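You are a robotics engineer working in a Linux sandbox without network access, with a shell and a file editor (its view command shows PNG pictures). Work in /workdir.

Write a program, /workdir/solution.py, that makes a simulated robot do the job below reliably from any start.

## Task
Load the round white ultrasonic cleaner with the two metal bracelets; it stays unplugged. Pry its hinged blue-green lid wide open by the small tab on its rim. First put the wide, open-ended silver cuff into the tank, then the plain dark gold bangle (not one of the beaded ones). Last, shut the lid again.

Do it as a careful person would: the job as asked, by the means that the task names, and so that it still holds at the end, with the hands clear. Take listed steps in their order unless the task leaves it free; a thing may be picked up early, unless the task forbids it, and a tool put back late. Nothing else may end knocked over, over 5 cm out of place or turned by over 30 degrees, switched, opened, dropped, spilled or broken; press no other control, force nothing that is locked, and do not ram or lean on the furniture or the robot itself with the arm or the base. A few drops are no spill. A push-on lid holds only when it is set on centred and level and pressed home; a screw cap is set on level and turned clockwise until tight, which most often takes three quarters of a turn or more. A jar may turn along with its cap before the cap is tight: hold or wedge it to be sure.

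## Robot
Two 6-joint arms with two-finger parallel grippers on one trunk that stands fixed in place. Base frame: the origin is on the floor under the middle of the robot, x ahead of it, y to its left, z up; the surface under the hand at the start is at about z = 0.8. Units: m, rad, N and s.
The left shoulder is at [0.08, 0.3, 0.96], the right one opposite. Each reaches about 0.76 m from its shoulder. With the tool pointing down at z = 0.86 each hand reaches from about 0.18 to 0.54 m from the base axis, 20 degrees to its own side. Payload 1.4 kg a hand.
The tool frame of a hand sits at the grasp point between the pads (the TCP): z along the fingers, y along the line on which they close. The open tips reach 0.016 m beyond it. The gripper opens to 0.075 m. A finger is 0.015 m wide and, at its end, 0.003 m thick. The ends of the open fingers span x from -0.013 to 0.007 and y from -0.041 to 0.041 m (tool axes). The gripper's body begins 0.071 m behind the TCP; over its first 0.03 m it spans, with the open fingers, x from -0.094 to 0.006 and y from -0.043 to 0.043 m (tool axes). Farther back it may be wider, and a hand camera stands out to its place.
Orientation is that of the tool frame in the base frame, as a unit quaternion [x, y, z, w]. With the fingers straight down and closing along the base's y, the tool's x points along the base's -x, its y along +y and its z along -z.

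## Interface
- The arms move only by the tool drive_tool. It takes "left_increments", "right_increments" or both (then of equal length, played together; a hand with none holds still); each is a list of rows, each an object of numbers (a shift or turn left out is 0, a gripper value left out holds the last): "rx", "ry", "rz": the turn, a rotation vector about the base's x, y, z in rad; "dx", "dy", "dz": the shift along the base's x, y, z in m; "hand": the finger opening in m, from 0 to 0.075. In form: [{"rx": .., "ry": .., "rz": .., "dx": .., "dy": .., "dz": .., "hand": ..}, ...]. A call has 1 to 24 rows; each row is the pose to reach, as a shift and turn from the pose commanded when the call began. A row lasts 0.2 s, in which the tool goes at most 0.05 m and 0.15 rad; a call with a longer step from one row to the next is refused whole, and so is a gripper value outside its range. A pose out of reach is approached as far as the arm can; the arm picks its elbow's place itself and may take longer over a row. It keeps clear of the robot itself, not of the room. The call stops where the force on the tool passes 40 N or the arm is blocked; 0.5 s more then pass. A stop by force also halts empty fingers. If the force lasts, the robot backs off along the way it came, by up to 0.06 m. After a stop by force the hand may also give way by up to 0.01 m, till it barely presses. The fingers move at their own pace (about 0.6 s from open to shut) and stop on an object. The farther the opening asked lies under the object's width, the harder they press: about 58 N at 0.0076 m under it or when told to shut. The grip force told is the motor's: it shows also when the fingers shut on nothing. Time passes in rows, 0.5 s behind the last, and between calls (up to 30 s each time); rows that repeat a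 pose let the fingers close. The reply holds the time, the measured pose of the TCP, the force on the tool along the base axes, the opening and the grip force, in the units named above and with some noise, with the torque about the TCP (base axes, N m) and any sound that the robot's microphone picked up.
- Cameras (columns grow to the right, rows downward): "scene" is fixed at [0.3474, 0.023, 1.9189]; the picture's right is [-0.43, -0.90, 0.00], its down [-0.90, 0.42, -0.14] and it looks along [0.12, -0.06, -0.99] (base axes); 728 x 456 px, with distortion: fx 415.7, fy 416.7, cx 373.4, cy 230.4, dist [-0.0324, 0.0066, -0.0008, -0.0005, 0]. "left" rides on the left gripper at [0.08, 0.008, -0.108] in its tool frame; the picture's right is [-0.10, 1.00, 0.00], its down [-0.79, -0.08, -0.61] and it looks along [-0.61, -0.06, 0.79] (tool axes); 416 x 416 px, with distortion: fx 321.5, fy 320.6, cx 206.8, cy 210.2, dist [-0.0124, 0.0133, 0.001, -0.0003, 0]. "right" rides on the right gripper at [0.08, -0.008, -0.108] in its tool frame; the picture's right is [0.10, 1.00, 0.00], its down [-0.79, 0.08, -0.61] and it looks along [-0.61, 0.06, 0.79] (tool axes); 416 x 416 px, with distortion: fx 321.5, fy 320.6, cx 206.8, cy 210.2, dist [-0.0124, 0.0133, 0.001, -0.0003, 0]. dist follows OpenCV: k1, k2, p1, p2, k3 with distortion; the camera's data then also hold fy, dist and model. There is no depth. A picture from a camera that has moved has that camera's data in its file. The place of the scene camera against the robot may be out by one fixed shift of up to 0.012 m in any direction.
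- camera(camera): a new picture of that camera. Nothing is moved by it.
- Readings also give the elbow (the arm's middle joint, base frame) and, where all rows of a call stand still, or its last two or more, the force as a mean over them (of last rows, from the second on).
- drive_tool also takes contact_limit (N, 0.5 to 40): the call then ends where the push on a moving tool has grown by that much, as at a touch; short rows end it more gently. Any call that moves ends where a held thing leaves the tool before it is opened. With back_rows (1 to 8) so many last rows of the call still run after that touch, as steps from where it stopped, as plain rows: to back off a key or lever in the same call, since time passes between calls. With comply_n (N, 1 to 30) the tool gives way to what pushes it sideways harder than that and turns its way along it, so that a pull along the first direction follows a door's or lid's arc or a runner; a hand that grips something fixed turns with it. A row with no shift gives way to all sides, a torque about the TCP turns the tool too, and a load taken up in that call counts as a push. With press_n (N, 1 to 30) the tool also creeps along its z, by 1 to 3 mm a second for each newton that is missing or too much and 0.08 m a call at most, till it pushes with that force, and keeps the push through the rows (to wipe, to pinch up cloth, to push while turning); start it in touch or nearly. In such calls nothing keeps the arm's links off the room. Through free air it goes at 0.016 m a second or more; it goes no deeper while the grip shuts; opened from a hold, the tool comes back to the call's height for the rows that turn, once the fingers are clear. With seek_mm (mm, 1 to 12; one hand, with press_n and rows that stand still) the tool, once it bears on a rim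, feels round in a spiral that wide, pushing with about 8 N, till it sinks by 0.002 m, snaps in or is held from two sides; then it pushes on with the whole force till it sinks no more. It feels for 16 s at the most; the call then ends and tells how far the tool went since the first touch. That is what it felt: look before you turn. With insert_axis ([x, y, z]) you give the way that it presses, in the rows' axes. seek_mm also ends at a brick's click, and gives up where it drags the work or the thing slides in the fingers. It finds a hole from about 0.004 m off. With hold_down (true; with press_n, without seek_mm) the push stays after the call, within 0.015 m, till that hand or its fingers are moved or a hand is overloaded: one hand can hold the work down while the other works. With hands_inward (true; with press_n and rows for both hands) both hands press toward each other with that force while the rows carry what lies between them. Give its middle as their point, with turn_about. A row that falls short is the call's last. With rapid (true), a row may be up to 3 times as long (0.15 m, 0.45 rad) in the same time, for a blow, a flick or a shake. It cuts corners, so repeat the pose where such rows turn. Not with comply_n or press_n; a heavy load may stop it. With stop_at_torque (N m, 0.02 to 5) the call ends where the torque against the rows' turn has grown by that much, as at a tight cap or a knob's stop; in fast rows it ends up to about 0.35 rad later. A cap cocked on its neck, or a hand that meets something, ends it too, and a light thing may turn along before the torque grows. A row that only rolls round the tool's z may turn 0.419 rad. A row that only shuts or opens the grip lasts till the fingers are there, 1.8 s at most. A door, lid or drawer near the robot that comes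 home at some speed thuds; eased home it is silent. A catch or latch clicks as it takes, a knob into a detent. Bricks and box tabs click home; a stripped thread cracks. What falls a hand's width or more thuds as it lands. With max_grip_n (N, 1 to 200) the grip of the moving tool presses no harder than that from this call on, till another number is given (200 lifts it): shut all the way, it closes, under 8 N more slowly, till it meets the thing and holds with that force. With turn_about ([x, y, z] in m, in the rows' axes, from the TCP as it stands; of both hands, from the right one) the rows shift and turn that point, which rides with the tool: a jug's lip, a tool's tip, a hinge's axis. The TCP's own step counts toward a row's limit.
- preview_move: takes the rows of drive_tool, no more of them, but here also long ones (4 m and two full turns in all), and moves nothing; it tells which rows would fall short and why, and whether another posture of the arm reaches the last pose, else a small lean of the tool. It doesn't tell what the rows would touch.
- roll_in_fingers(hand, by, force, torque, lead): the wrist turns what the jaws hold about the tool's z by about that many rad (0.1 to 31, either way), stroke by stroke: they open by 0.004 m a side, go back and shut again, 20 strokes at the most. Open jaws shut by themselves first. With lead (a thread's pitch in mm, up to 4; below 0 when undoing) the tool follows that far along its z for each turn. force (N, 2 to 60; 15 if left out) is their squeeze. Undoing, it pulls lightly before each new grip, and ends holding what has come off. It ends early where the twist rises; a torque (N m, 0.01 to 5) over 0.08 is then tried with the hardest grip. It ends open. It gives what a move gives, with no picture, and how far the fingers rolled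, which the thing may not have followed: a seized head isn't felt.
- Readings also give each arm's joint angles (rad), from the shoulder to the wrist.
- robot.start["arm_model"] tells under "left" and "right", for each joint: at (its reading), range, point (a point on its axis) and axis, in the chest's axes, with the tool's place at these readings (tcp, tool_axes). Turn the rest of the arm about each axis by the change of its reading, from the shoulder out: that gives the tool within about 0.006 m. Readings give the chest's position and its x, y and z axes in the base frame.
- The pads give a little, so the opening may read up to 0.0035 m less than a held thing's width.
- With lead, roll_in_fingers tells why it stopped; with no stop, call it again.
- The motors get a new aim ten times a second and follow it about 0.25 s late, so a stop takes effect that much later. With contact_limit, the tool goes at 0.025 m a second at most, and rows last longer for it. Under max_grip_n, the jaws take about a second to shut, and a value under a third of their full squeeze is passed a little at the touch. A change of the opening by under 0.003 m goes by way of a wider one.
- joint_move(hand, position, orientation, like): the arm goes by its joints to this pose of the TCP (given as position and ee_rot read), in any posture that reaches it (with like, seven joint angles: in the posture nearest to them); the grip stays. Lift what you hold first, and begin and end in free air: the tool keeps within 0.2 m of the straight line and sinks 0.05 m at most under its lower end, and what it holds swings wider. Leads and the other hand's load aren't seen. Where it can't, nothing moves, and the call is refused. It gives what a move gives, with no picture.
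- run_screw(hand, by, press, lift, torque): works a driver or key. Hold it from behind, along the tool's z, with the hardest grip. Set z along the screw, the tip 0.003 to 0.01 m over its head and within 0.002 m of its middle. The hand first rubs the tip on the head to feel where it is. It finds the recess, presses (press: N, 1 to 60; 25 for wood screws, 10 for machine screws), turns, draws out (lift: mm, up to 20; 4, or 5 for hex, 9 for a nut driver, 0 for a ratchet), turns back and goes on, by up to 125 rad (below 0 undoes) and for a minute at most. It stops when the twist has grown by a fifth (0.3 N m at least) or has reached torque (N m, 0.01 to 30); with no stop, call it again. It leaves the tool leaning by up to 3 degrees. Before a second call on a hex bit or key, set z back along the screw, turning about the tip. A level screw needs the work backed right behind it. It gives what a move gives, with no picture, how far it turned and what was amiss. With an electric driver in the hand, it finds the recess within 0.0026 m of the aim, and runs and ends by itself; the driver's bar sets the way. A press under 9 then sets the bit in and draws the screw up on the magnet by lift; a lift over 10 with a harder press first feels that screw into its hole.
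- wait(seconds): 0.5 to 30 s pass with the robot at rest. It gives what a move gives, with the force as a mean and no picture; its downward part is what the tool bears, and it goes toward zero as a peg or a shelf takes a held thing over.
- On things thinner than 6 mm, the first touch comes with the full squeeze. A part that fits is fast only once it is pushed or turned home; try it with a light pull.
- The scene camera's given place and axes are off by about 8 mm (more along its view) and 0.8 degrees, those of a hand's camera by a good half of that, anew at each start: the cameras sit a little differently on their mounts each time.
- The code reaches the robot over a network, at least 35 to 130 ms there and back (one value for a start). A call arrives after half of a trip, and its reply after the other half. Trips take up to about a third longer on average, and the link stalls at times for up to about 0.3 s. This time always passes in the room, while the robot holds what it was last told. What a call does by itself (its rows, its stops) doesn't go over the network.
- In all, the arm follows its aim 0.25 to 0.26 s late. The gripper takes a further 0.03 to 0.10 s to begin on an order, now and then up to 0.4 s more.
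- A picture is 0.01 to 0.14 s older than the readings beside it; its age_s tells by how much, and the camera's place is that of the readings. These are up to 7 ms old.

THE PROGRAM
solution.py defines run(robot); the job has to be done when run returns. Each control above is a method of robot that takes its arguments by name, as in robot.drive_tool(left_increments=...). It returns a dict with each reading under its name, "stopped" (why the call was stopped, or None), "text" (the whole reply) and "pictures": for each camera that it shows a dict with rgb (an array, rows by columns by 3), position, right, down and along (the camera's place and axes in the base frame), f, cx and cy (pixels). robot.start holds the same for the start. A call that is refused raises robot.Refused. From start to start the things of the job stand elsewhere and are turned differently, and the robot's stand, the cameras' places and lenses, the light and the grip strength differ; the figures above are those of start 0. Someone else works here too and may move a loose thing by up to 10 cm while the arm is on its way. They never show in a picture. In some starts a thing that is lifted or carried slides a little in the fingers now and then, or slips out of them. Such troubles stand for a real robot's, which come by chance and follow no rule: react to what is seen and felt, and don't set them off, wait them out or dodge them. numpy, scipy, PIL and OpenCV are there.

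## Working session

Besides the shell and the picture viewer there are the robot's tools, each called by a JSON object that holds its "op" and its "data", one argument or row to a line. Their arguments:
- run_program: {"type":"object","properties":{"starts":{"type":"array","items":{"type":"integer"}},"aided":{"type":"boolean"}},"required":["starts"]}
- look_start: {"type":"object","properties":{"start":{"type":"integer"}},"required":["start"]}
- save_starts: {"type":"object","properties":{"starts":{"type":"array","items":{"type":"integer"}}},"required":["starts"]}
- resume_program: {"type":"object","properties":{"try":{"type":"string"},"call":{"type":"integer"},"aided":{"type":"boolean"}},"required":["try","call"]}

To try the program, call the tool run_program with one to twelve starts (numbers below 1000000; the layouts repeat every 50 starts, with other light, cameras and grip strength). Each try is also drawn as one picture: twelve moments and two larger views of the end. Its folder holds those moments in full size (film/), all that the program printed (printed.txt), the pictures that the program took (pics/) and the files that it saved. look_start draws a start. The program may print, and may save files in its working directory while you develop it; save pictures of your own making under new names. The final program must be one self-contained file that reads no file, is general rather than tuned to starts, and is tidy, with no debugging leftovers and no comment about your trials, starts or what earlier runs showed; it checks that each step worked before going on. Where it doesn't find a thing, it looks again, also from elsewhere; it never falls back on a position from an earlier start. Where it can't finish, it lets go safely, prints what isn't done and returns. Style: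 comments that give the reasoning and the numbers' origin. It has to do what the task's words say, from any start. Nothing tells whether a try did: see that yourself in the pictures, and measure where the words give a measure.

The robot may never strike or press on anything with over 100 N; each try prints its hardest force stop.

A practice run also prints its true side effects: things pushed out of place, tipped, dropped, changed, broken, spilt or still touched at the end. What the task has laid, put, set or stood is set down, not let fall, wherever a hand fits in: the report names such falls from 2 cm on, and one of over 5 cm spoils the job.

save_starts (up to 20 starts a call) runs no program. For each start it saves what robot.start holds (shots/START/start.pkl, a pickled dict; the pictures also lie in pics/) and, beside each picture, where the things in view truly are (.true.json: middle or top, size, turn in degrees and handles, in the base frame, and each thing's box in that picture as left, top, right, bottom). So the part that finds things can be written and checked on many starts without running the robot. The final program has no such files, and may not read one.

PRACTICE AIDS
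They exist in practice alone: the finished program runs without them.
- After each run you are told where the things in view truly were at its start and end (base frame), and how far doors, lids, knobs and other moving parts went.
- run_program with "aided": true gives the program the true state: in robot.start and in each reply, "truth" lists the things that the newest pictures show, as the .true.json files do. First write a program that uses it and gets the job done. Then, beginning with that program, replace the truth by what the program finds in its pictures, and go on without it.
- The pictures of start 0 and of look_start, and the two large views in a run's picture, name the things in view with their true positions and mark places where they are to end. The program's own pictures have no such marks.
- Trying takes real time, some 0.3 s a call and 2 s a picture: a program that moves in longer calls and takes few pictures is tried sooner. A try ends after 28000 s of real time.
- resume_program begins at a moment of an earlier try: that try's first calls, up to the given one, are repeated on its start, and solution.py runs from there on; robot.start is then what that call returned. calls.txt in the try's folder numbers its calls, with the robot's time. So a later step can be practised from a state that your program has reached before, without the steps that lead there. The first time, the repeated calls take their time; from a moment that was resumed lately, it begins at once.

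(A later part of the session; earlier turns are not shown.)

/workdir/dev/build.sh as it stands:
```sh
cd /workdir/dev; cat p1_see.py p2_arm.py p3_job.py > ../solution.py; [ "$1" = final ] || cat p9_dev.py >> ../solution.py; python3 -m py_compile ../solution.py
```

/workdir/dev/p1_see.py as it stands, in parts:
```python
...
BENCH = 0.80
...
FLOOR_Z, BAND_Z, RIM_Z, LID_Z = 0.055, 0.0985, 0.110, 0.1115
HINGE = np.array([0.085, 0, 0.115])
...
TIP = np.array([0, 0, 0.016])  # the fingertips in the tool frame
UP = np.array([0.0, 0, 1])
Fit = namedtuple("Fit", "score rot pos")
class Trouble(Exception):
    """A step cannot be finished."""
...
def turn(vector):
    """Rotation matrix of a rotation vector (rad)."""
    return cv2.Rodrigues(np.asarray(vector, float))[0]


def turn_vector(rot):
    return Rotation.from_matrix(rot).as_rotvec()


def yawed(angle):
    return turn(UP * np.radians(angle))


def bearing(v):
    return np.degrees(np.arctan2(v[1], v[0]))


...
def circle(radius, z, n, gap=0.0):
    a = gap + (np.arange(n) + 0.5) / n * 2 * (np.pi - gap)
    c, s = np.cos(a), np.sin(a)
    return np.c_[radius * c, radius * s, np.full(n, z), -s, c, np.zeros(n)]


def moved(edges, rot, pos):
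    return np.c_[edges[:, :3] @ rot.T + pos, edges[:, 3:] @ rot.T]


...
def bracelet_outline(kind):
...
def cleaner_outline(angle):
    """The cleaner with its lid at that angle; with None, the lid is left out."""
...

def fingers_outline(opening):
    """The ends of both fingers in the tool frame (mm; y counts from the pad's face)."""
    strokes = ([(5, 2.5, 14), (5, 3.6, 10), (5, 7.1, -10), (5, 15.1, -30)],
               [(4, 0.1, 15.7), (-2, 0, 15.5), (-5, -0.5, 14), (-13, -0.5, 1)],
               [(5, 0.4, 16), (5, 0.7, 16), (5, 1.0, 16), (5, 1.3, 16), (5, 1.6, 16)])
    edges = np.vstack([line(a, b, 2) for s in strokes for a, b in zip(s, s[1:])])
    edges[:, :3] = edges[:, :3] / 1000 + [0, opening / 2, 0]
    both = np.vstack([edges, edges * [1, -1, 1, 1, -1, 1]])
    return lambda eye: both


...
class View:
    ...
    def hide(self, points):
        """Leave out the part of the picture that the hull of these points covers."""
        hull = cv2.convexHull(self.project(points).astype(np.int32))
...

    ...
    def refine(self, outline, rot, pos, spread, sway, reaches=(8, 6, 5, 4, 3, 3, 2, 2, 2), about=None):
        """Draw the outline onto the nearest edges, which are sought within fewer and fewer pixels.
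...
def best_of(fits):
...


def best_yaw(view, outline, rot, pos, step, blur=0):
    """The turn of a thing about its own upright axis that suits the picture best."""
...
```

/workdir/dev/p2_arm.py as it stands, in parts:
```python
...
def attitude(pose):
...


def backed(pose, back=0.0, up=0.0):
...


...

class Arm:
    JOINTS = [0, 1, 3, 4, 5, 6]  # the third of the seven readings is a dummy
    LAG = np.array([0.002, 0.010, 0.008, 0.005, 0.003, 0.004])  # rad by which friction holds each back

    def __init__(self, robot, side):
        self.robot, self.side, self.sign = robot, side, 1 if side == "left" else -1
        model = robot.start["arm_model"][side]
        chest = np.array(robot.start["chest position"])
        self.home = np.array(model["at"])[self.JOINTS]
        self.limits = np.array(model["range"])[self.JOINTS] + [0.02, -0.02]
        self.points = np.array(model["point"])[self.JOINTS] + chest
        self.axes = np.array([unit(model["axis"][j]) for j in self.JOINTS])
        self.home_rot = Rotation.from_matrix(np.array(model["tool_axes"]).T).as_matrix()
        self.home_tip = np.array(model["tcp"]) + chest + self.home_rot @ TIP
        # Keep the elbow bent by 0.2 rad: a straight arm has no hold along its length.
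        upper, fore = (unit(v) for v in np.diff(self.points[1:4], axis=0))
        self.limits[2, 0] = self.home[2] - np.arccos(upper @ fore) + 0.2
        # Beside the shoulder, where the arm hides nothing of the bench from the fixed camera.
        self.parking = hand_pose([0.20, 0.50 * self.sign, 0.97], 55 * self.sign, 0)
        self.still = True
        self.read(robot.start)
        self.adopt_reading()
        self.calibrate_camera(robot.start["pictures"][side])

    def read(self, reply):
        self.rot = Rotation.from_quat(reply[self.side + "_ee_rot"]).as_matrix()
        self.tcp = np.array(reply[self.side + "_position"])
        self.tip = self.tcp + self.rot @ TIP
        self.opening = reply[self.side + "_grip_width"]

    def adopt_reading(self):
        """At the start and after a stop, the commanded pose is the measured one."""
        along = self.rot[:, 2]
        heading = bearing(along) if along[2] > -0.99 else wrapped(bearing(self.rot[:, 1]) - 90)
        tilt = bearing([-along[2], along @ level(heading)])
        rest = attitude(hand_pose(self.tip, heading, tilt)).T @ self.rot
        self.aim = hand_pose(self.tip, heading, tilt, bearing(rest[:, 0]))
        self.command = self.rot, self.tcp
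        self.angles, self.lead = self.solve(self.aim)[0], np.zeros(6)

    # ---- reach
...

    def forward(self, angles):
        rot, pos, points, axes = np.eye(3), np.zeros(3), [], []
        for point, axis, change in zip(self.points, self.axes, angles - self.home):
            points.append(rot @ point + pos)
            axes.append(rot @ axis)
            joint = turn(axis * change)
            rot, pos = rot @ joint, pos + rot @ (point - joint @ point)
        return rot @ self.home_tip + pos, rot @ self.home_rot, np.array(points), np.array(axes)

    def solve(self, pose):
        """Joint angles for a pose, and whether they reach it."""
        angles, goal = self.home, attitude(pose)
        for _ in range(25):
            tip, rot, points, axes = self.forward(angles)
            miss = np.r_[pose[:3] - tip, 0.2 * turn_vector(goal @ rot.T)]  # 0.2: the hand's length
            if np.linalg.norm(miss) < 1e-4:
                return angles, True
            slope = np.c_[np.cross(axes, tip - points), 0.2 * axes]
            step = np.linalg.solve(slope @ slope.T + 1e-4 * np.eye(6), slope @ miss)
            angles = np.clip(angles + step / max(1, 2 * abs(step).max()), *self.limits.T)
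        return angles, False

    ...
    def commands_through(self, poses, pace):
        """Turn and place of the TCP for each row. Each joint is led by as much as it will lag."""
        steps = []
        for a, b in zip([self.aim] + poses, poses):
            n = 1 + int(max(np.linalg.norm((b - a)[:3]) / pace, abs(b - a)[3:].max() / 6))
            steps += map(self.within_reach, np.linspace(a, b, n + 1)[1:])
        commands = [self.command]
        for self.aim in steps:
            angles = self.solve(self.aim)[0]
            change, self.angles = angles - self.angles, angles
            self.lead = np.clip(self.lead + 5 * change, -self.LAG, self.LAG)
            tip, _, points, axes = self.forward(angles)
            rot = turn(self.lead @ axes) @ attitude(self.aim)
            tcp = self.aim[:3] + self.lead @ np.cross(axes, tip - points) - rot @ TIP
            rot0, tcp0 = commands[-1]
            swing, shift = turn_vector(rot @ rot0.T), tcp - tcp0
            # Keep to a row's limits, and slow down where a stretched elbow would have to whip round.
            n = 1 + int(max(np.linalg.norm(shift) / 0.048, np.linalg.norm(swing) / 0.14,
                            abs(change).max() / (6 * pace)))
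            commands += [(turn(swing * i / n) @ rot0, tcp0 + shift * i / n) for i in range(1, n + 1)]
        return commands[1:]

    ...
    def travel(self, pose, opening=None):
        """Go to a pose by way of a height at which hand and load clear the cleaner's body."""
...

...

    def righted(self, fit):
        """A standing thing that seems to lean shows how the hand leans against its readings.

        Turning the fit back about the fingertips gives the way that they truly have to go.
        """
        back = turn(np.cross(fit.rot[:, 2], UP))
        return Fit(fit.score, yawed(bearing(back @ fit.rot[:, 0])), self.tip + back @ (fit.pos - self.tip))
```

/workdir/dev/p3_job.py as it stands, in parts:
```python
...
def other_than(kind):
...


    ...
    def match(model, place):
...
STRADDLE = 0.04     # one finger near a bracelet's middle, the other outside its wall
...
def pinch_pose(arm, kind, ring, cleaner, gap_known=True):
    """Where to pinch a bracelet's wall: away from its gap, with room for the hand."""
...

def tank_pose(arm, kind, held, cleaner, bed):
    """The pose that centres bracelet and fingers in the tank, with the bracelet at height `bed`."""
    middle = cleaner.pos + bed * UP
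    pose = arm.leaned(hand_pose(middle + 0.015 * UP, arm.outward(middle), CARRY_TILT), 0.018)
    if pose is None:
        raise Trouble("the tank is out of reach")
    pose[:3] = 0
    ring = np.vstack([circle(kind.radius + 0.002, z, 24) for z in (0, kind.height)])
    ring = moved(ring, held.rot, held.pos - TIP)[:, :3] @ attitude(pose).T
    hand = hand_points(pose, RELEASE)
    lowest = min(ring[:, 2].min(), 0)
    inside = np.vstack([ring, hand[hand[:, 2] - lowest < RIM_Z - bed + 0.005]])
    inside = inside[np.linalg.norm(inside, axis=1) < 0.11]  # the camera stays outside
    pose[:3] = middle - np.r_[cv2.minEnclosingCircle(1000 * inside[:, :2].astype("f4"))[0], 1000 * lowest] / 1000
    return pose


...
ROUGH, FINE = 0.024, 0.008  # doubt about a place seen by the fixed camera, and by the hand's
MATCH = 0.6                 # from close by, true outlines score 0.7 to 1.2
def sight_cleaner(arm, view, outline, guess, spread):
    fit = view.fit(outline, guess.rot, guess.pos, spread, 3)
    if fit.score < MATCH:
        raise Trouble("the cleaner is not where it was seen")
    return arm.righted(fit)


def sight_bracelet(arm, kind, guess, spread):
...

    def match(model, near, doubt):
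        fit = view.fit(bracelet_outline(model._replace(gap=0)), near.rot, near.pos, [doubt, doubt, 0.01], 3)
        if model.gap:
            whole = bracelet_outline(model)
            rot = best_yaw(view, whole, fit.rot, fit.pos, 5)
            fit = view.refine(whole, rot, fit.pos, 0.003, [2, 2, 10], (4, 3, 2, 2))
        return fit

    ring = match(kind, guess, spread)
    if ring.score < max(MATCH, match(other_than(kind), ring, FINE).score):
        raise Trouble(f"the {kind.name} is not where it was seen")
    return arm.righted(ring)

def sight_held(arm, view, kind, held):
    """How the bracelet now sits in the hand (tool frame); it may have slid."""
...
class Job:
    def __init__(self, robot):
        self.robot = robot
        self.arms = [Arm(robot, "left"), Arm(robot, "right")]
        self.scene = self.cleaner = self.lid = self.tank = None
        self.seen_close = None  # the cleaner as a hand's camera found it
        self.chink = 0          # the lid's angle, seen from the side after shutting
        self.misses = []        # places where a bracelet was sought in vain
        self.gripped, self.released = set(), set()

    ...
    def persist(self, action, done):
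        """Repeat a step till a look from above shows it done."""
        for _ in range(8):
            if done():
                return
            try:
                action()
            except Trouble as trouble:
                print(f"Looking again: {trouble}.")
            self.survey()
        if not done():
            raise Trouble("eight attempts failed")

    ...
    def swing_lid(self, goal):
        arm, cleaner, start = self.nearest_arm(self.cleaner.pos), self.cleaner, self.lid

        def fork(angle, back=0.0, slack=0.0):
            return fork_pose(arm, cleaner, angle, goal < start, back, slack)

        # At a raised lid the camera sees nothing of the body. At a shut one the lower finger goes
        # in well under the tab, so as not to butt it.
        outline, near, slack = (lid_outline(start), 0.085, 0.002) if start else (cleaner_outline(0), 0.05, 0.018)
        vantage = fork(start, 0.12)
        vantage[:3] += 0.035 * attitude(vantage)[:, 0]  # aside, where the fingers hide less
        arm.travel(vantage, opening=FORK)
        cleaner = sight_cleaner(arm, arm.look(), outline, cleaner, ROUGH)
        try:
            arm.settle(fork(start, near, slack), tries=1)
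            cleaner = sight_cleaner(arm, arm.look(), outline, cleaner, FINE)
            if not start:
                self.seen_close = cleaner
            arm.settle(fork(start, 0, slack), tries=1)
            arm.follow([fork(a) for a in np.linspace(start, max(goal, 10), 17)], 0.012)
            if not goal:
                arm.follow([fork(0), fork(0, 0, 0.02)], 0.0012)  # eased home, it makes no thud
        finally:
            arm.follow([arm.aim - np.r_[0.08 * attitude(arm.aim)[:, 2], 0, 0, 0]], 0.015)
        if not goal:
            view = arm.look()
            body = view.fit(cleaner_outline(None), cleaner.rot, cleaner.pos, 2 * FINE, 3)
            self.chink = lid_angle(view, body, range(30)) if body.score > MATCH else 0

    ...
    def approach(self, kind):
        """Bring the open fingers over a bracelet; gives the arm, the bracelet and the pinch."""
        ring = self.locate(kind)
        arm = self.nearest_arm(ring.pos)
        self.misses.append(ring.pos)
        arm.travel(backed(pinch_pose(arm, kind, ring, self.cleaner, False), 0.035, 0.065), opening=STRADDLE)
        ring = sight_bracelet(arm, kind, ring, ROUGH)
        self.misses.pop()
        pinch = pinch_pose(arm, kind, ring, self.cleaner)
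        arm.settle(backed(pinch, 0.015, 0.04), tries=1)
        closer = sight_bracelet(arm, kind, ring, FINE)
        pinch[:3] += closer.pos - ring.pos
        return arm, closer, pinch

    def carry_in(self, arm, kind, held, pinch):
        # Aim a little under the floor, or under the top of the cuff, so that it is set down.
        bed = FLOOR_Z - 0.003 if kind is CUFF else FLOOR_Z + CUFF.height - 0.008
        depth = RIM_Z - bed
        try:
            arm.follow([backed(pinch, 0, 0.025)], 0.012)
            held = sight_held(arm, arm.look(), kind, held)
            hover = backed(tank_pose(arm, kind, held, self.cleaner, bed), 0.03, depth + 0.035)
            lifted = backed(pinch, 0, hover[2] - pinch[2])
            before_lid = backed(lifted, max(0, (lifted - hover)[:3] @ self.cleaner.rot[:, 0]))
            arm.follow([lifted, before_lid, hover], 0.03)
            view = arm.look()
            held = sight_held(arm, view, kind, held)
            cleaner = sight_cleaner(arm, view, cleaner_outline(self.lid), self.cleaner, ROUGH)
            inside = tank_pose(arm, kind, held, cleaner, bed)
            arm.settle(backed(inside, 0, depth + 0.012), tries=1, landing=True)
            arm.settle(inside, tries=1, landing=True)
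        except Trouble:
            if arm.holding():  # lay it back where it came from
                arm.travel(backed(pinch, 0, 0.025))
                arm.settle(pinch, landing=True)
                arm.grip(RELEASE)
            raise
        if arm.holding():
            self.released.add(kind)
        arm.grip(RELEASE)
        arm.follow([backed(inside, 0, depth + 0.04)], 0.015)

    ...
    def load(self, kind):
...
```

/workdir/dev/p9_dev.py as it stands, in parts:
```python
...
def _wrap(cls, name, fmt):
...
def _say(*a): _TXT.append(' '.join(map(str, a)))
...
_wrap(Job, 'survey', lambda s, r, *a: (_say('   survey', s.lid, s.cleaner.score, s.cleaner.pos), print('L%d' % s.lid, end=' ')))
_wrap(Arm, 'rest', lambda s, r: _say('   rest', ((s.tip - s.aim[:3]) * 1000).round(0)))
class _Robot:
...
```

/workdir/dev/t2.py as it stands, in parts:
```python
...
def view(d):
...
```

```bash
cd /workdir/dev; cat > t21.py <<'E'
from data2 import *
out=[r for r in pickle.load(open('/tmp/err.pkl','rb')) if r[3]>.74 and not r[0].startswith('010')]
L=pickle.load(open('/workdir/runs/015_start15/log.pkl','rb'))
class R: start=L[0][2]
A={h:Arm(R,h) for h in('left','right')}
keys=sorted({(r[0],r[1]) for r in out})
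def jac(a,q):
    tip,rot,P,X=a.forward(q);return np.c_[np.cross(X,tip-P),X].T
for idx,sp in (([2,3,4],.003),([2,3,4],.006),([2,3,4,5],.005)):
  res={}
  for key in keys:
    a=A[key[1]];Ji=np.linalg.inv(jac(a,a.home));P=Ji@np.diag(np.r_[[sp]*3,[.07]*3]**2)@Ji.T;d=np.zeros(6);prev='none';pe=np.zeros(6);pr=pe
    for r in out:
        if r[:2]!=key: continue
        J=jac(a,r[6]);y=np.r_[r[4],r[5]];mir=np.array([1,a.sign,1,a.sign,1,a.sign])*np.r_[[1000]*3,[57.3]*3]
        before=y-J@d;H=J[idx];N=np.diag(np.array([0,0,.004,.015,.015,.03])[idx]**2)
        K=P@H.T@np.linalg.inv(H@P@H.T+N);d=d+K@before[idx];P=P-K@H@P;after=y-J@d
        res.setdefault((prev,r[2]),[]).append(np.r_[(y-pr)*mir,(before-pe)*mir,after*mir]);prev=r[2];pe=after;pr=y
  print(idx,sp)
  for k,v in res.items():
    v=np.array(v)
    if len(v)>3: print(k,len(v));print('  mean',v.mean(0).round(0));print('  sd  ',v.std(0).round(1));print('  max ',abs(v).max(0).round(0))
E
python3 t21.py
```

```text
[2, 3, 4] 0.003
('none', 'tank') 21
  mean [-4.  4. -1.  1. -0. -0. -4.  4. -1.  1. -0. -0. -2.  5.  0.  0.  0. -0.]
  sd   [2.  4.9 5.7 2.1 1.7 2.1 2.  4.9 5.7 2.1 1.7 2.1 4.3 5.7 0.9 0.2 0.2 1.8]
  max  [ 8. 17. 16.  6.  4.  4.  8. 17. 16.  6.  4.  4. 12. 23.  2.  1.  1.  4.]
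('none', 'shut') 24
  mean [ 6.  1. -5.  2.  1. -1.  6.  1. -5.  2.  1. -1.  2.  9. -1.  0. -0. -1.]
  sd   [11.2  4.5 13.9  4.1  1.6  1.2 11.2  4.5 13.9  4.1  1.6  1.2  3.5 17.4  4.6  0.1  0.5  1.4]
  max  [27. 12. 30. 10.  5.  4. 27. 12. 30. 10.  5.  4. 10. 44.  9.  0.  1.  4.]
('shut', 'lid') 20
  mean [-10.   2.  -3.  -2.   0.   2. -10.  -3.  -1.  -1.  -0.   2.  -8.   3.  -2.  -1.  -0.   1.]
  sd   [ 3.4  5.   2.7  2.3  2.   0.7  3.3 15.3  4.   0.4  1.6  0.7  2.6  5.5  1.8  0.4  0.3  0.9]
  max  [17. 13.  8.  6.  5.  3. 20. 29. 15.  2.  4.  3. 16. 23.  6.  2.  1.  3.]
('lid', 'tank') 16
  mean [ 1.  3.  6.  1. -0. -2.  6.  2.  6.  1. -1. -2. -1.  6.  3.  0. -0. -1.]
  sd   [6.7 6.4 6.4 1.1 1.2 1.1 3.1 4.2 4.6 0.9 0.3 0.5 3.9 4.5 2.7 0.2 0.2 0.4]
  max  [15. 13. 17.  3.  2.  3. 10.  7. 13.  3.  2.  2.  7. 13.  8.  0.  1.  1.]
('tank', 'lid') 5
  mean [-1.  0. -2. -1. -0.  2. -1.  1. -1. -0. -1.  1. -4.  3. -1. -1. -0.  1.]
  sd   [3.6 3.9 4.2 0.5 1.  1.  3.2 1.4 4.  0.6 1.3 0.5 2.8 2.2 2.5 0.1 0.3 0.4]
  max  [5. 5. 6. 1. 2. 3. 5. 3. 5. 1. 2. 2. 9. 6. 5. 1. 1. 1.]
[2, 3, 4] 0.006
('none', 'tank') 21
  mean [-4.  4. -1.  1. -0. -0. -4.  4. -1.  1. -0. -0. -2.  5.  0.  0. -0. -0.]
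  sd   [2.  4.9 5.7 2.1 1.7 2.1 2.  4.9 5.7 2.1 1.7 2.1 4.3 5.1 0.5 0.2 0.2 1.8]
  max  [ 8. 17. 16.  6.  4.  4.  8. 17. 16.  6.  4.  4. 11. 20.  1.  1.  0.  4.]
('none', 'shut') 24
  mean [ 6.  1. -5.  2.  1. -1.  6.  1. -5.  2.  1. -1.  2.  9. -1.  0. -0. -1.]
  sd   [11.2  4.5 13.9  4.1  1.6  1.2 11.2  4.5 13.9  4.1  1.6  1.2  5.2 14.5  3.   0.1  0.3  1.4]
  max  [27. 12. 30. 10.  5.  4. 27. 12. 30. 10.  5.  4. 13. 39.  7.  0.  1.  4.]
('shut', 'lid') 20
  mean [-10.   2.  -3.  -2.   0.   2. -10.  -3.  -1.  -1.  -0.   2.  -9.   3.  -1.  -1.  -0.   1.]
  sd   [ 3.4  5.   2.7  2.3  2.   0.7  3.6 12.8  4.3  0.5  1.6  0.7  2.9  5.8  1.2  0.4  0.3  0.9]
  max  [17. 13.  8.  6.  5.  3. 20. 25. 15.  2.  4.  3. 17. 24.  5.  2.  1.  3.]
('lid', 'tank') 16
  mean [ 1.  3.  6.  1. -0. -2.  6.  2.  6.  1. -1. -2.  0.  5.  2.  0. -0. -1.]
  sd   [6.7 6.4 6.4 1.1 1.2 1.1 2.7 4.1 4.5 1.  0.3 0.5 5.1 3.7 2.4 0.2 0.2 0.4]
  max  [15. 13. 17.  3.  2.  3. 10.  6. 14.  3.  2.  2. 11. 13.  7.  0.  1.  1.]
('tank', 'lid') 5
  mean [-1.  0. -2. -1. -0.  2. -1.  1. -1. -0. -1.  1. -3.  3. -1. -1. -0.  1.]
  sd   [3.6 3.9 4.2 0.5 1.  1.  3.  1.2 3.7 0.6 1.3 0.5 4.  1.  1.7 0.1 0.3 0.4]
  max  [ 5.  5.  6.  1.  2.  3.  5.  2.  5.  1.  2.  2. 11.  4.  3.  1.  1.  1.]
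[2, 3, 4, 5] 0.005
('none', 'tank') 21
  mean [-4.  4. -1.  1. -0. -0. -4.  4. -1.  1. -0. -0. -2.  5.  0.  0. -0. -0.]
  sd   [2.  4.9 5.7 2.1 1.7 2.1 2.  4.9 5.7 2.1 1.7 2.1 4.2 4.8 0.6 0.2 0.2 0.3]
  max  [ 8. 17. 16.  6.  4.  4.  8. 17. 16.  6.  4.  4. 11. 20.  2.  1.  1.  1.]
('none', 'shut') 24
  mean [ 6.  1. -5.  2.  1. -1.  6.  1. -5.  2.  1. -1.  1.  9. -1.  0. -0. -0.]
  sd   [11.2  4.5 13.9  4.1  1.6  1.2 11.2  4.5 13.9  4.1  1.6  1.2  5.  15.3  3.5  0.1  0.4  0.5]
  max  [27. 12. 30. 10.  5.  4. 27. 12. 30. 10.  5.  4. 14. 41.  7.  0.  1.  1.]
('shut', 'lid') 20
  mean [-10.   2.  -3.  -2.   0.   2.  -9.  -5.  -2.  -1.   0.   2.  -8.   3.  -1.  -1.  -0.   1.]
  sd   [ 3.4  5.   2.7  2.3  2.   0.7  3.6 12.5  4.7  0.5  1.3  0.7  2.4  4.9  1.4  0.3  0.3  0.4]
  max  [17. 13.  8.  6.  5.  3. 16. 25. 17.  2.  2.  3. 15. 20.  6.  2.  1.  2.]
('lid', 'tank') 16
  mean [ 1.  3.  6.  1. -0. -2.  6.  2.  5.  1. -1. -2.  0.  6.  3.  0. -0. -0.]
  sd   [6.7 6.4 6.4 1.1 1.2 1.1 2.7 4.  4.5 0.7 0.3 0.4 4.7 4.2 2.5 0.2 0.2 0.3]
  max  [15. 13. 17.  3.  2.  3. 10.  7. 13.  3.  1.  2.  9. 14.  7.  0.  1.  1.]
('tank', 'lid') 5
  mean [-1.  0. -2. -1. -0.  2. -1.  1. -2. -1. -0.  1. -3.  3. -1. -1. -0.  1.]
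  sd   [3.6 3.9 4.2 0.5 1.  1.  3.1 1.3 4.  0.2 0.7 0.2 3.5 1.6 1.9 0.1 0.2 0.3]
  max  [ 5.  5.  6.  1.  2.  3.  5.  2.  6.  1.  1.  1. 10.  5.  4.  1.  1.  1.]
```

```bash
cd /workdir/dev; cat > t22.py <<'E'
from data2 import *
out=[r for r in pickle.load(open('/tmp/err.pkl','rb')) if r[3]>.74 and not r[0].startswith('010') and r[0] not in('012_start7','012_start8','012_start9')]
L=pickle.load(open('/workdir/runs/015_start15/log.pkl','rb'))
class R: start=L[0][2]
A={h:Arm(R,h) for h in('left','right')}
def jac(a,q):
    tip,rot,P,X=a.forward(q);return np.c_[np.cross(X,tip-P),X].T
S=np.r_[[1000]*3,[57.3]*3]
for name,sides,M in (('left',['left'],1),('right',['right'],1),('mirrored',['left','right'],np.array([-1,1,1,1,-1,-1])),('same',['left','right'],1)):
    keys=sorted({(r[0],r[1]) for r in out if r[1] in sides})
    D=[(np.vstack([jac(A[k[1]],r[6])*(M if k[1]=='right' else 1) for r in out if r[:2]==k]),np.concatenate([np.r_[r[4],r[5]] for r in out if r[:2]==k])) for k in keys]
    P=np.eye(6)*.03**2;mu=np.zeros(6);n=np.r_[[.004]*3,[.015]*3]**2
    for it in range(200):
        ms=[];Cs=[];ll=0;rr=[]
        for H,y in D:
            C=H@P@H.T+np.diag(np.tile(n,len(y)//6));K=P@H.T@np.linalg.inv(C);e=y-H@mu;ms.append(mu+K@e);Cs.append(P-K@H@P);ll-=.5*(e@np.linalg.solve(C,e)+np.linalg.slogdet(C)[1])
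            rr.append(((y-H@ms[-1])**2+np.diag(H@Cs[-1]@H.T)).reshape(-1,6))
        ms=np.array(ms);mu=ms.mean(0);P=np.cov(ms.T,bias=True)+np.mean(Cs,0);n=np.vstack(rr).mean(0)
    w,V=np.linalg.eigh(P);print(name,len(keys),round(ll),'mu',np.degrees(mu).round(1),'noise',np.sqrt(n)*S)
    for j in(5,4,3): print('   ',np.degrees(V[:,j]*np.sqrt(w[j])).round(1))
E
python3 t22.py
```

```text
left 21 933 mu [-0.3  0.3 -0.2  1.4  0.1 -0.1] noise [13.475  1.064  1.998  0.864  0.554  1.27 ]
    [-0.2 -0.5  0.1 -2.9 -0.4  0.9]
    [ 0.3 -0.3  0.2 -0.5  0.2 -1.5]
    [ 0.1 -0.5  0.8  0.2 -0.   0.2]
right 18 981 mu [-0.1  0.4 -0.7  1.7  0.1 -1.7] noise [10.712  1.028  1.243  0.791  0.899  0.983]
    [-0.1  0.4 -0.3  2.2 -0.4 -1.9]
    [ 0.  -0.1  0.4  1.1  0.   1.2]
    [-0.4 -0.4  0.7 -0.2 -1.1 -0.1]
mirrored 39 1871 mu [-0.1  0.2 -0.2  1.5 -0.   0.8] noise [11.884  1.178  1.839  0.851  0.774  1.187]
    [-0.2 -0.4  0.1 -2.7 -0.5 -0.5]
    [-0.1  0.1 -0.2 -0.4 -0.1  2.2]
    [-0.4 -0.1  0.2  0.2 -0.7  0. ]
same 39 1891 mu [-0.2  0.4 -0.5  1.5  0.  -0.9] noise [11.903  1.124  1.807  0.853  0.713  1.157]
    [-0.  -0.4  0.2 -2.5 -0.   1.6]
    [ 0.1  0.  -0.2 -1.  -0.  -1.6]
    [ 0.3  0.2 -0.5 -0.   0.8  0.1]
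```

```bash
cd /workdir/dev; python3 - <<'E'
s=open('t22.py').read()
s=s.replace("return np.c_[np.cross(X,tip-P),X].T","return np.c_[np.c_[np.cross(X,tip-P),X].T,np.eye(6)[:,:3]*.0573*5]")
s=s.replace("P=np.eye(6)*.03**2;mu=np.zeros(6)","P=np.eye(9)*.03**2;mu=np.zeros(9)").replace("[-1,1,1,1,-1,-1]","[-1,1,1,1,-1,-1,1,-1,1]").replace("(5,4,3)","(8,7,6,5)")
open('t23.py','w').write(s)
E
python3 t23.py
```

```text
left 21 1004 mu [-0.1 -0.  -0.2  1.7  0.1 -0.1  0.2  0.1 -0.4] noise [3.041 0.463 1.495 0.841 0.537 1.231]
    [-0.3  0.5 -0.4 -3.3 -0.5  0.9 -3.   0.3  0.7]
    [ 0.1  0.2 -0.4  0.4 -0.1  1.7  0.2  0.6 -0.2]
    [ 0.5 -0.8  0.3 -0.4  0.1 -0.1  0.1  0.6 -0.6]
    [-0.  -0.2 -0.1  0.   0.   0.1 -0.1 -0.3 -0.2]
right 18 1050 mu [-0.1 -0.1 -0.8  2.1  0.3 -1.8  0.2  0.2 -0.9] noise [2.478 0.257 1.391 0.851 0.698 0.971]
    [-0.3 -0.   0.6 -3.2 -0.1  1.  -2.2  0.5  0.9]
    [-0.5 -0.1  0.1 -0.2 -0.5 -2.1 -0.5  0.5 -0.2]
    [ 0.2  0.2 -0.4  0.   1.  -0.2 -0.4  0.2 -0.2]
    [-0.3  0.3 -0.4  0.2 -0.2  0.2 -0.2  0.3  0.2]
mirrored 39 2019 mu [-0.1 -0.  -0.6  1.9 -0.1  0.7  0.2  0.3 -0.7] noise [2.699 0.652 1.729 0.84  0.665 1.177]
    [-0.2  0.5 -0.4 -3.  -0.4  0.2 -2.7  0.4  0.6]
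    [ 0.1 -0.3  0.5 -0.4  0.  -2.3  0.1 -0.3  0.2]
    [-0.2  0.4 -0.2  0.2 -0.7 -0.1  0.   0.2  0.4]
    [ 0.2  0.2 -0.5  0.2  0.4 -0.2 -0.2 -0.   0. ]
same 39 2022 mu [-0.1 -0.1 -0.6  2.   0.1 -0.9  0.1  0.  -0.7] noise [2.69  0.534 1.721 0.864 0.661 1.116]
    [-0.3  0.2  0.1 -3.2 -0.3  1.2 -2.6  0.   0.7]
    [ 0.   0.1 -0.4 -0.3 -0.1 -1.9 -0.5 -0.1 -0.2]
    [-0.1 -0.6  0.7 -0.3 -0.5 -0.2  0.3  0.  -0.2]
    [-0.4  0.2 -0.2  0.3 -0.8  0.1 -0.1 -0.   0. ]
```

```bash
cd /workdir/dev; python3 - <<'E'
s=open('t21.py').read()
s=s.replace("for idx,sp in (([2,3,4],.003),([2,3,4],.006),([2,3,4,5],.005)):","for idx,sp in (([2,3,4],[.6,.7,.9,3.5,.9,2.3]),([3,4],[.6,.7,.9,3.5,.9,2.3]),([2,3,4],[0,0,0,3.5,0,2.3])):")
s=s.replace("Ji=np.linalg.inv(jac(a,a.home));P=Ji@np.diag(np.r_[[sp]*3,[.07]*3]**2)@Ji.T","J0=jac(a,a.home)*.94;J0[3:]=0;P=np.diag(np.radians(sp)**2)")
s=s.replace("J=jac(a,r[6]);","J=jac(a,r[6])-J0;")
open('t24.py','w').write(s)
E
python3 t24.py
```

```text
[2, 3, 4] [0.6, 0.7, 0.9, 3.5, 0.9, 2.3]
('none', 'tank') 21
  mean [-4.  4. -1.  1. -0. -0. -4.  4. -1.  1. -0. -0. -5.  3. -0.  0. -0.  0.]
  sd   [2.  4.9 5.7 2.1 1.7 2.1 2.  4.9 5.7 2.1 1.7 2.1 2.4 2.1 0.9 0.4 0.3 1.4]
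  max  [ 8. 17. 16.  6.  4.  4.  8. 17. 16.  6.  4.  4. 14. 10.  2.  1.  1.  3.]
('none', 'shut') 24
  mean [ 6.  1. -5.  2.  1. -1.  6.  1. -5.  2.  1. -1. -0. -0.  0.  0.  0. -1.]
  sd   [11.2  4.5 13.9  4.1  1.6  1.2 11.2  4.5 13.9  4.1  1.6  1.2  2.1  2.4  2.   0.2  0.4  1.2]
  max  [27. 12. 30. 10.  5.  4. 27. 12. 30. 10.  5.  4.  6.  5.  4.  1.  1.  3.]
('shut', 'lid') 20
  mean [-10.   2.  -3.  -2.   0.   2.  -9.   2.  -1.  -1.  -0.   2.  -8.   2.  -1.  -1.  -0.   1.]
  sd   [3.4 5.  2.7 2.3 2.  0.7 2.  3.8 2.5 0.5 1.3 0.7 2.3 2.9 1.6 0.4 0.4 0.9]
  max  [17. 13.  8.  6.  5.  3. 13. 11. 11.  2.  3.  3. 13. 11.  7.  2.  1.  3.]
('lid', 'tank') 16
  mean [ 1.  3.  6.  1. -0. -2.  4.  0.  2.  1. -0. -1. -4.  3.  1.  0. -0. -1.]
  sd   [6.7 6.4 6.4 1.1 1.2 1.1 1.8 1.8 0.7 0.6 0.6 0.6 1.4 1.  0.7 0.3 0.3 0.5]
  max  [15. 13. 17.  3.  2.  3.  7.  3.  3.  2.  1.  2.  8.  5.  2.  1.  1.  2.]
('tank', 'lid') 5
  mean [-1.  0. -2. -1. -0.  2. -1. -0. -2. -1. -0.  1. -5.  2. -2. -1. -0.  1.]
  sd   [3.6 3.9 4.2 0.5 1.  1.  0.8 0.9 1.8 0.5 0.9 0.5 0.6 1.3 2.6 0.2 0.5 0.5]
  max  [5. 5. 6. 1. 2. 3. 1. 1. 4. 2. 1. 2. 6. 3. 5. 1. 1. 1.]
[3, 4] [0.6, 0.7, 0.9, 3.5, 0.9, 2.3]
('none', 'tank') 21
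  mean [-4.  4. -1.  1. -0. -0. -4.  4. -1.  1. -0. -0. -5.  3. -0.  0. -0.  0.]
  sd   [2.  4.9 5.7 2.1 1.7 2.1 2.  4.9 5.7 2.1 1.7 2.1 2.3 2.2 1.3 0.4 0.2 1.4]
  max  [ 8. 17. 16.  6.  4.  4.  8. 17. 16.  6.  4.  4. 14. 10.  3.  1.  0.  3.]
('none', 'shut') 24
  mean [ 6.  1. -5.  2.  1. -1.  6.  1. -5.  2.  1. -1. -0. -0.  1.  0. -0. -1.]
  sd   [11.2  4.5 13.9  4.1  1.6  1.2 11.2  4.5 13.9  4.1  1.6  1.2  2.5  3.   4.9  0.2  0.2  1.2]
  max  [27. 12. 30. 10.  5.  4. 27. 12. 30. 10.  5.  4.  8.  6. 10.  0.  1.  4.]
('shut', 'lid') 20
  mean [-10.   2.  -3.  -2.   0.   2.  -9.   2.  -1.  -1.  -0.   2.  -8.   3.  -2.  -1.  -0.   1.]
  sd   [3.4 5.  2.7 2.3 2.  0.7 1.9 4.  2.6 0.6 1.6 0.7 2.1 2.8 2.4 0.4 0.4 0.9]
  max  [17. 13.  8.  6.  5.  3. 11. 11. 10.  2.  4.  3. 12. 11.  9.  2.  1.  3.]
('lid', 'tank') 16
  mean [ 1.  3.  6.  1. -0. -2.  4.  0.  2.  1. -0. -1. -4.  3.  1.  0. -0. -1.]
  sd   [6.7 6.4 6.4 1.1 1.2 1.1 2.  2.  0.8 0.6 0.6 0.6 1.4 1.  0.9 0.3 0.3 0.5]
  max  [15. 13. 17.  3.  2.  3.  7.  3.  4.  2.  1.  2.  8.  5.  2.  1.  1.  2.]
('tank', 'lid') 5
  mean [-1.  0. -2. -1. -0.  2. -1.  0. -2. -1. -0.  1. -5.  2. -3. -1. -0.  1.]
  sd   [3.6 3.9 4.2 0.5 1.  1.  0.4 1.  2.1 0.5 0.9 0.5 1.4 1.5 4.4 0.2 0.2 0.6]
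  max  [5. 5. 6. 1. 2. 3. 1. 2. 4. 2. 1. 2. 7. 4. 8. 1. 1. 1.]
[2, 3, 4] [0, 0, 0, 3.5, 0, 2.3]
('none', 'tank') 21
  mean [-4.  4. -1.  1. -0. -0. -4.  4. -1.  1. -0. -0. -4.  3. -0.  0. -0.  0.]
  sd   [2.  4.9 5.7 2.1 1.7 2.1 2.  4.9 5.7 2.1 1.7 2.1 2.  1.9 1.  0.5 0.3 1.4]
  max  [ 8. 17. 16.  6.  4.  4.  8. 17. 16.  6.  4.  4. 12.  9.  3.  1.  1.  3.]
('none', 'shut') 24
  mean [ 6.  1. -5.  2.  1. -1.  6.  1. -5.  2.  1. -1. -0.  0.  0.  0.  0. -1.]
  sd   [11.2  4.5 13.9  4.1  1.6  1.2 11.2  4.5 13.9  4.1  1.6  1.2  2.1  2.4  2.2  0.2  0.5  1.2]
  max  [27. 12. 30. 10.  5.  4. 27. 12. 30. 10.  5.  4.  6.  5.  4.  1.  1.  3.]
('shut', 'lid') 20
  mean [-10.   2.  -3.  -2.   0.   2.  -8.   2.  -1.  -1.   0.   2.  -8.   2.  -1.  -1.  -0.   1.]
  sd   [3.4 5.  2.7 2.3 2.  0.7 2.  3.9 2.3 0.5 1.3 0.7 2.3 2.9 1.7 0.4 0.4 1. ]
  max  [17. 13.  8.  6.  5.  3. 12. 11. 10.  2.  3.  3. 12. 11.  7.  2.  1.  2.]
('lid', 'tank') 16
  mean [ 1.  3.  6.  1. -0. -2.  4.  0.  2.  1. -0. -1. -4.  3.  1.  0. -0. -1.]
  sd   [6.7 6.4 6.4 1.1 1.2 1.1 1.8 1.8 0.7 0.6 0.7 0.6 1.2 0.9 0.8 0.5 0.4 0.7]
  max  [15. 13. 17.  3.  2.  3.  7.  3.  3.  2.  2.  2.  7.  4.  2.  1.  1.  3.]
('tank', 'lid') 5
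  mean [-1.  0. -2. -1. -0.  2. -1. -0. -3. -1.  0.  1. -5.  2. -2. -1. -0.  1.]
  sd   [3.6 3.9 4.2 0.5 1.  1.  0.7 0.9 1.9 0.6 0.8 0.5 0.8 1.3 2.6 0.2 0.5 0.5]
  max  [5. 5. 6. 1. 2. 3. 1. 1. 5. 2. 1. 2. 6. 3. 5. 1. 1. 2.]
```

```bash
cd /workdir/dev; cat > t25.py <<'E'
from data2 import *
for run in('015_start12','015_start19','013_start16'):
    L=pickle.load(open(f'/workdir/runs/{run}/log.pkl','rb'))
    class R: start=L[0][2]
    for h in('left','right'):
        a=Arm(R,h);E=[]
        for n,k,r in L:
            if 'left_position' in r:
                a.read(r);tip,rot=a.forward(np.array(r[h+'_joint angles'])[a.JOINTS])[:2];E.append(np.r_[(tip-a.tip)*1000,np.degrees(turn_vector(rot@a.rot.T))])
        print(run,h,np.mean(E,0),np.abs(E).max(0))
E
python3 t25.py
```

```text
015_start12 left [-0.083  0.04  -0.118 -0.008 -0.001  0.023] [0.594 0.699 1.08  0.192 0.153 0.157]
015_start12 right [-0.091  0.018 -0.124  0.007  0.014  0.017] [0.535 0.744 0.766 0.119 0.131 0.145]
015_start19 left [ 0.183  0.051 -0.167 -0.017 -0.004 -0.02 ] [0.813 0.953 1.123 0.153 0.113 0.136]
015_start19 right [ 0.215  0.011 -0.153  0.029 -0.011 -0.026] [0.804 0.77  0.987 0.197 0.166 0.207]
013_start16 left [ 0.176 -0.157 -0.119 -0.034  0.003 -0.002] [0.713 0.796 0.958 0.135 0.143 0.138]
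013_start16 right [ 0.05  -0.082 -0.05   0.009  0.018 -0.007] [0.778 0.985 0.738 0.171 0.163 0.226]
```

```bash
cd /workdir/dev; python3 - <<'E'
a=open('p2_arm.py').read()
def rep(old,new):
    global a
    assert a.count(old)==1,old
    a=a.replace(old,new)
rep('''class Arm:
    JOINTS''','''class Arm:
    """One arm, moved by true poses: its joints' offsets are learnt from what its camera sees."""

    JOINTS''')
rep('''        self.still = True
        self.read(robot.start)
''','''        self.still = True
        self.forget_offsets()
        self.read(robot.start)
''')
rep('''        self.rot = Rotation.from_quat(reply[self.side + "_ee_rot"]).as_matrix()
        self.tcp = np.array(reply[self.side + "_position"])
        self.tip = self.tcp + self.rot @ TIP
        self.opening = reply[self.side + "_grip_width"]
''','''        self.reading = np.array(reply[self.side + "_joint angles"])[self.JOINTS]
        self.opening = reply[self.side + "_grip_width"]
        self.locate_hand()

    def locate_hand(self):
        self.tip, self.rot, _ = self.corrected(self.reading, self.offsets)
        self.tcp = self.tip - self.rot @ TIP
''')
rep('''        self.command = self.rot, self.tcp
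        self.angles, self.lead = self.solve(self.aim)[0], np.zeros(6)
''','''        self.angles, self.lead = self.reading, np.zeros(6)
        tip, rot, _ = self.forward(self.angles)
        self.command = rot, tip - rot @ TIP
''')
rep('''    def forward(self, angles):
''','''    def forward(self, angles):
        """Place and turn of the fingertips by the arm's model, and how each joint changes them."""
''')
rep('''        return rot @ self.home_tip + pos, rot @ self.home_rot, np.array(points), np.array(axes)
''','''        tip = rot @ self.home_tip + pos
        return tip, rot @ self.home_rot, np.c_[np.cross(axes, tip - points), axes]

    def corrected(self, angles, offsets):
        """The same with joints that are off by so much. In the start's posture that only turns the hand."""
        tip, rot, slope = self.forward(angles + offsets)
        return tip - offsets @ self.home_slope, rot, slope
''')
rep('''        # Keep the elbow bent''','''        self.home_slope = np.cross(self.axes, self.home_tip - self.home_rot @ TIP - self.points)
        # Keep the elbow bent''')
rep('''        angles, goal = self.home, attitude(pose)
        for _ in range(25):
            tip, rot, points, axes = self.forward(angles)
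            miss = np.r_[pose[:3] - tip, 0.2 * turn_vector(goal @ rot.T)]  # 0.2: the hand's length
            if np.linalg.norm(miss) < 1e-4:
                return angles, True
            slope = np.c_[np.cross(axes, tip - points), 0.2 * axes]
''','''        angles, goal = self.home, attitude(pose)
        weights = np.repeat([1, 0.2], 3)  # a turn counts by the hand's length
        for _ in range(25):
            tip, rot, slope = self.corrected(angles, self.offsets)
            miss, slope = weights * np.r_[pose[:3] - tip, turn_vector(goal @ rot.T)], weights * slope
            if np.linalg.norm(miss) < 1e-4:
                return angles, True
''')
rep('''            tip, _, points, axes = self.forward(angles)
            rot = turn(self.lead @ axes) @ attitude(self.aim)
            tcp = self.aim[:3] + self.lead @ np.cross(axes, tip - points) - rot @ TIP
            rot0, tcp0 = commands[-1]
            swing, shift = turn_vector(rot @ rot0.T), tcp - tcp0
''','''            tip, rot, _ = self.forward(angles + self.lead)
            rot0, tcp0 = commands[-1]
            swing, shift = turn_vector(rot @ rot0.T), tip - rot @ TIP - tcp0
''')
a=a[:a.index('    def righted(self, fit):')]+'''    def forget_offsets(self):
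        """By the camera, the wrist's pitch and roll are off by some degrees, the other joints hardly."""
        self.offsets, self.doubt = np.zeros(6), np.radians([0.4, 0.4, 0.4, 4, 0.4, 2.5])

    def search(self, view, outline, guess, spread):
        """Fit a standing thing; as long as the wrist's offset is unknown, try several."""
        fits = []
        for droop in (-5, 2, 9) if not self.offsets.any() else (0,):
            tip, rot, _ = self.corrected(self.reading, self.offsets + np.radians([0, 0, 0, droop, 0, 0]))
            seeming = self.rot @ rot.T
            fits.append(view.fit(outline, seeming @ guess.rot, self.tip + seeming @ (guess.pos - tip),
                                 [spread, spread, 0.01], 3))
        return best_of(fits)

    def learn(self, fit):
        """A standing thing that seems to lean or float shows the joints' offsets. Gives its true pose."""
        lean = np.cross(fit.rot[:, 2], UP)
        sag = BENCH - (self.tip + turn(lean) @ (fit.pos - self.tip))[2]
        weights = 1 / np.array([0.004, 0.02, 0.02])  # a fit is good to 4 mm and about a degree
        slope = np.c_[self.forward(self.reading)[2][:, 2:5] - self.home_slope[:, 2:] * [1, 0, 0]] * weights
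        self.offsets = self.offsets + np.linalg.solve(slope @ slope.T + np.diag(self.doubt ** -2),
                                                      slope @ (weights * [sag, *lean[:2]]))
        self.doubt = np.minimum(self.doubt, 0.02)  # what the load's change with posture leaves
        rot, pos = self.rot.T @ fit.rot, self.rot.T @ (fit.pos - self.tip)
        self.locate_hand()
        # What lean remains is taken out about the fingertips, so that their way to the thing is right.
        hand = turn(np.cross(self.rot @ rot[:, 2], UP)) @ self.rot
        return Fit(fit.score, yawed(bearing(hand @ rot[:, 0])), self.tip + hand @ pos)
'''
a=a.replace("slope = np.c_[self.forward(self.reading)[2][:, 2:5] - self.home_slope[:, 2:] * [1, 0, 0]] * weights","slope = weights * (self.forward(self.reading)[2][:, 2:5] - self.home_slope[:, 2:] * [1, 0, 0])")
open('p2_arm.py','w').write(a)

a=open('p3_job.py').read()
rep('''    fit = view.fit(outline, guess.rot, guess.pos, spread, 3)
    if fit.score < MATCH:
        raise Trouble("the cleaner is not where it was seen")
    return arm.righted(fit)''','''    fit = arm.search(view, outline, guess, spread)
    if fit.score < MATCH:
        raise Trouble("the cleaner is not where it was seen")
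    return arm.learn(fit)''')
rep('''    def match(model, near, doubt):
        fit = view.fit(bracelet_outline(model._replace(gap=0)), near.rot, near.pos, [doubt, doubt, 0.01], 3)
        if model.gap:
            whole = bracelet_outline(model)
            rot = best_yaw(view, whole, fit.rot, fit.pos, 5)
            fit = view.refine(whole, rot, fit.pos, 0.003, [2, 2, 10], (4, 3, 2, 2))
        return fit

    ring = match(kind, guess, spread)
    if ring.score < max(MATCH, match(other_than(kind), ring, FINE).score):
        raise Trouble(f"the {kind.name} is not where it was seen")
    return arm.righted(ring)''','''    def with_gap(model, fit):
        whole = bracelet_outline(model)
        rot = best_yaw(view, whole, fit.rot, fit.pos, 5)
        return view.refine(whole, rot, fit.pos, 0.003, [2, 2, 10], (4, 3, 2, 2))

    other = other_than(kind)
    ring = with_gap(kind, arm.search(view, bracelet_outline(kind._replace(gap=0)), guess, spread))
    rival = with_gap(other, view.fit(bracelet_outline(other._replace(gap=0)), ring.rot, ring.pos, 0.005, 3))
    if ring.score < max(MATCH, rival.score):
        raise Trouble(f"the {kind.name} is not where it was seen")
    return arm.learn(ring)''')
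rep('''            held = sight_held(arm, view, kind, held)
            cleaner = sight_cleaner(arm, view, cleaner_outline(self.lid), self.cleaner, ROUGH)''','''            held = sight_held(arm, view, kind, held)
            view.hide(bracelet_points(kind, held) @ arm.rot.T + arm.tcp)
            cleaner = sight_cleaner(arm, view, mouth_outline(self.lid), self.cleaner, 2 * FINE)''')
rep('''    ring = np.vstack([circle(kind.radius + 0.002, z, 24) for z in (0, kind.height)])
    ring = moved(ring, held.rot, held.pos - TIP)[:, :3] @ attitude(pose).T
''','''    ring = (bracelet_points(kind, held) - TIP) @ attitude(pose).T
''')
rep('''def tank_pose(''','''def bracelet_points(kind, fit):
    rims = np.vstack([circle(kind.radius + 0.002, z, 24) for z in (0, kind.height)])
    return moved(rims, fit.rot, fit.pos)[:, :3]


def tank_pose(''')
rep('''        for _ in range(8):
            if done():
                return
            try:
                action()
            except Trouble as trouble:
                print(f"Looking again: {trouble}.")
''','''        for self.attempt in range(8):
            if done():
                return
            try:
                action()
            except Trouble as trouble:
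                print(f"Looking again: {trouble}.")
                for arm in self.arms if self.attempt % 2 else ():
                    arm.forget_offsets()  # they may have come from a false fit
''')
rep('''        self.seen_close = None ''','''        self.attempt = 0        # at the present step; each looks from a slightly different place
        self.seen_close = None ''')
rep("vantage = fork(start, 0.12)","vantage = backed(fork(start, 0.12 + 0.02 * (self.attempt % 3)), up=0.015 * (self.attempt % 2))")
rep('''        arm.travel(backed(pinch_pose(arm, kind, ring, self.cleaner, False), 0.035, 0.065), opening=STRADDLE)
''','''        pinch = pinch_pose(arm, kind, ring, self.cleaner, gap_known=False)
        arm.travel(backed(pinch, 0.035, 0.065 + 0.01 * (self.attempt % 3)), opening=STRADDLE)
''')
rep("self.cleaner, bed), 0.03, depth + 0.035)","self.cleaner, bed), 0.03, depth + 0.035 + 0.01 * (self.attempt % 3))")
open('p3_job.py','w').write(a)

a=open('p1_see.py').read()
rep('''def fingers_outline(''','''def mouth_outline(angle):
    """What a hand over the tank sees of the cleaner: its rim and its lid."""
    def outline(eye):
        edges = cleaner_outline(angle)(eye)
        return edges[(edges[:, 2] > BAND_Z) & (edges[:, 2] < HINGE[2] + 0.11)]
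    return outline


def fingers_outline(''')
open('p1_see.py','w').write(a)
a=open('p9_dev.py').read()
rep("_wrap(Arm, 'rest'","_wrap(Arm, 'learn', lambda s, r, f: _say('   learn', s.side[0], np.degrees(s.offsets).round(1), r.pos.round(4), round(bearing(r.rot[:, 0]), 1), round(r.score, 2)))\n_wrap(Arm, 'rest'")
open('p9_dev.py','w').write(a)
E
sh build.sh
```

```text
(no output)
```

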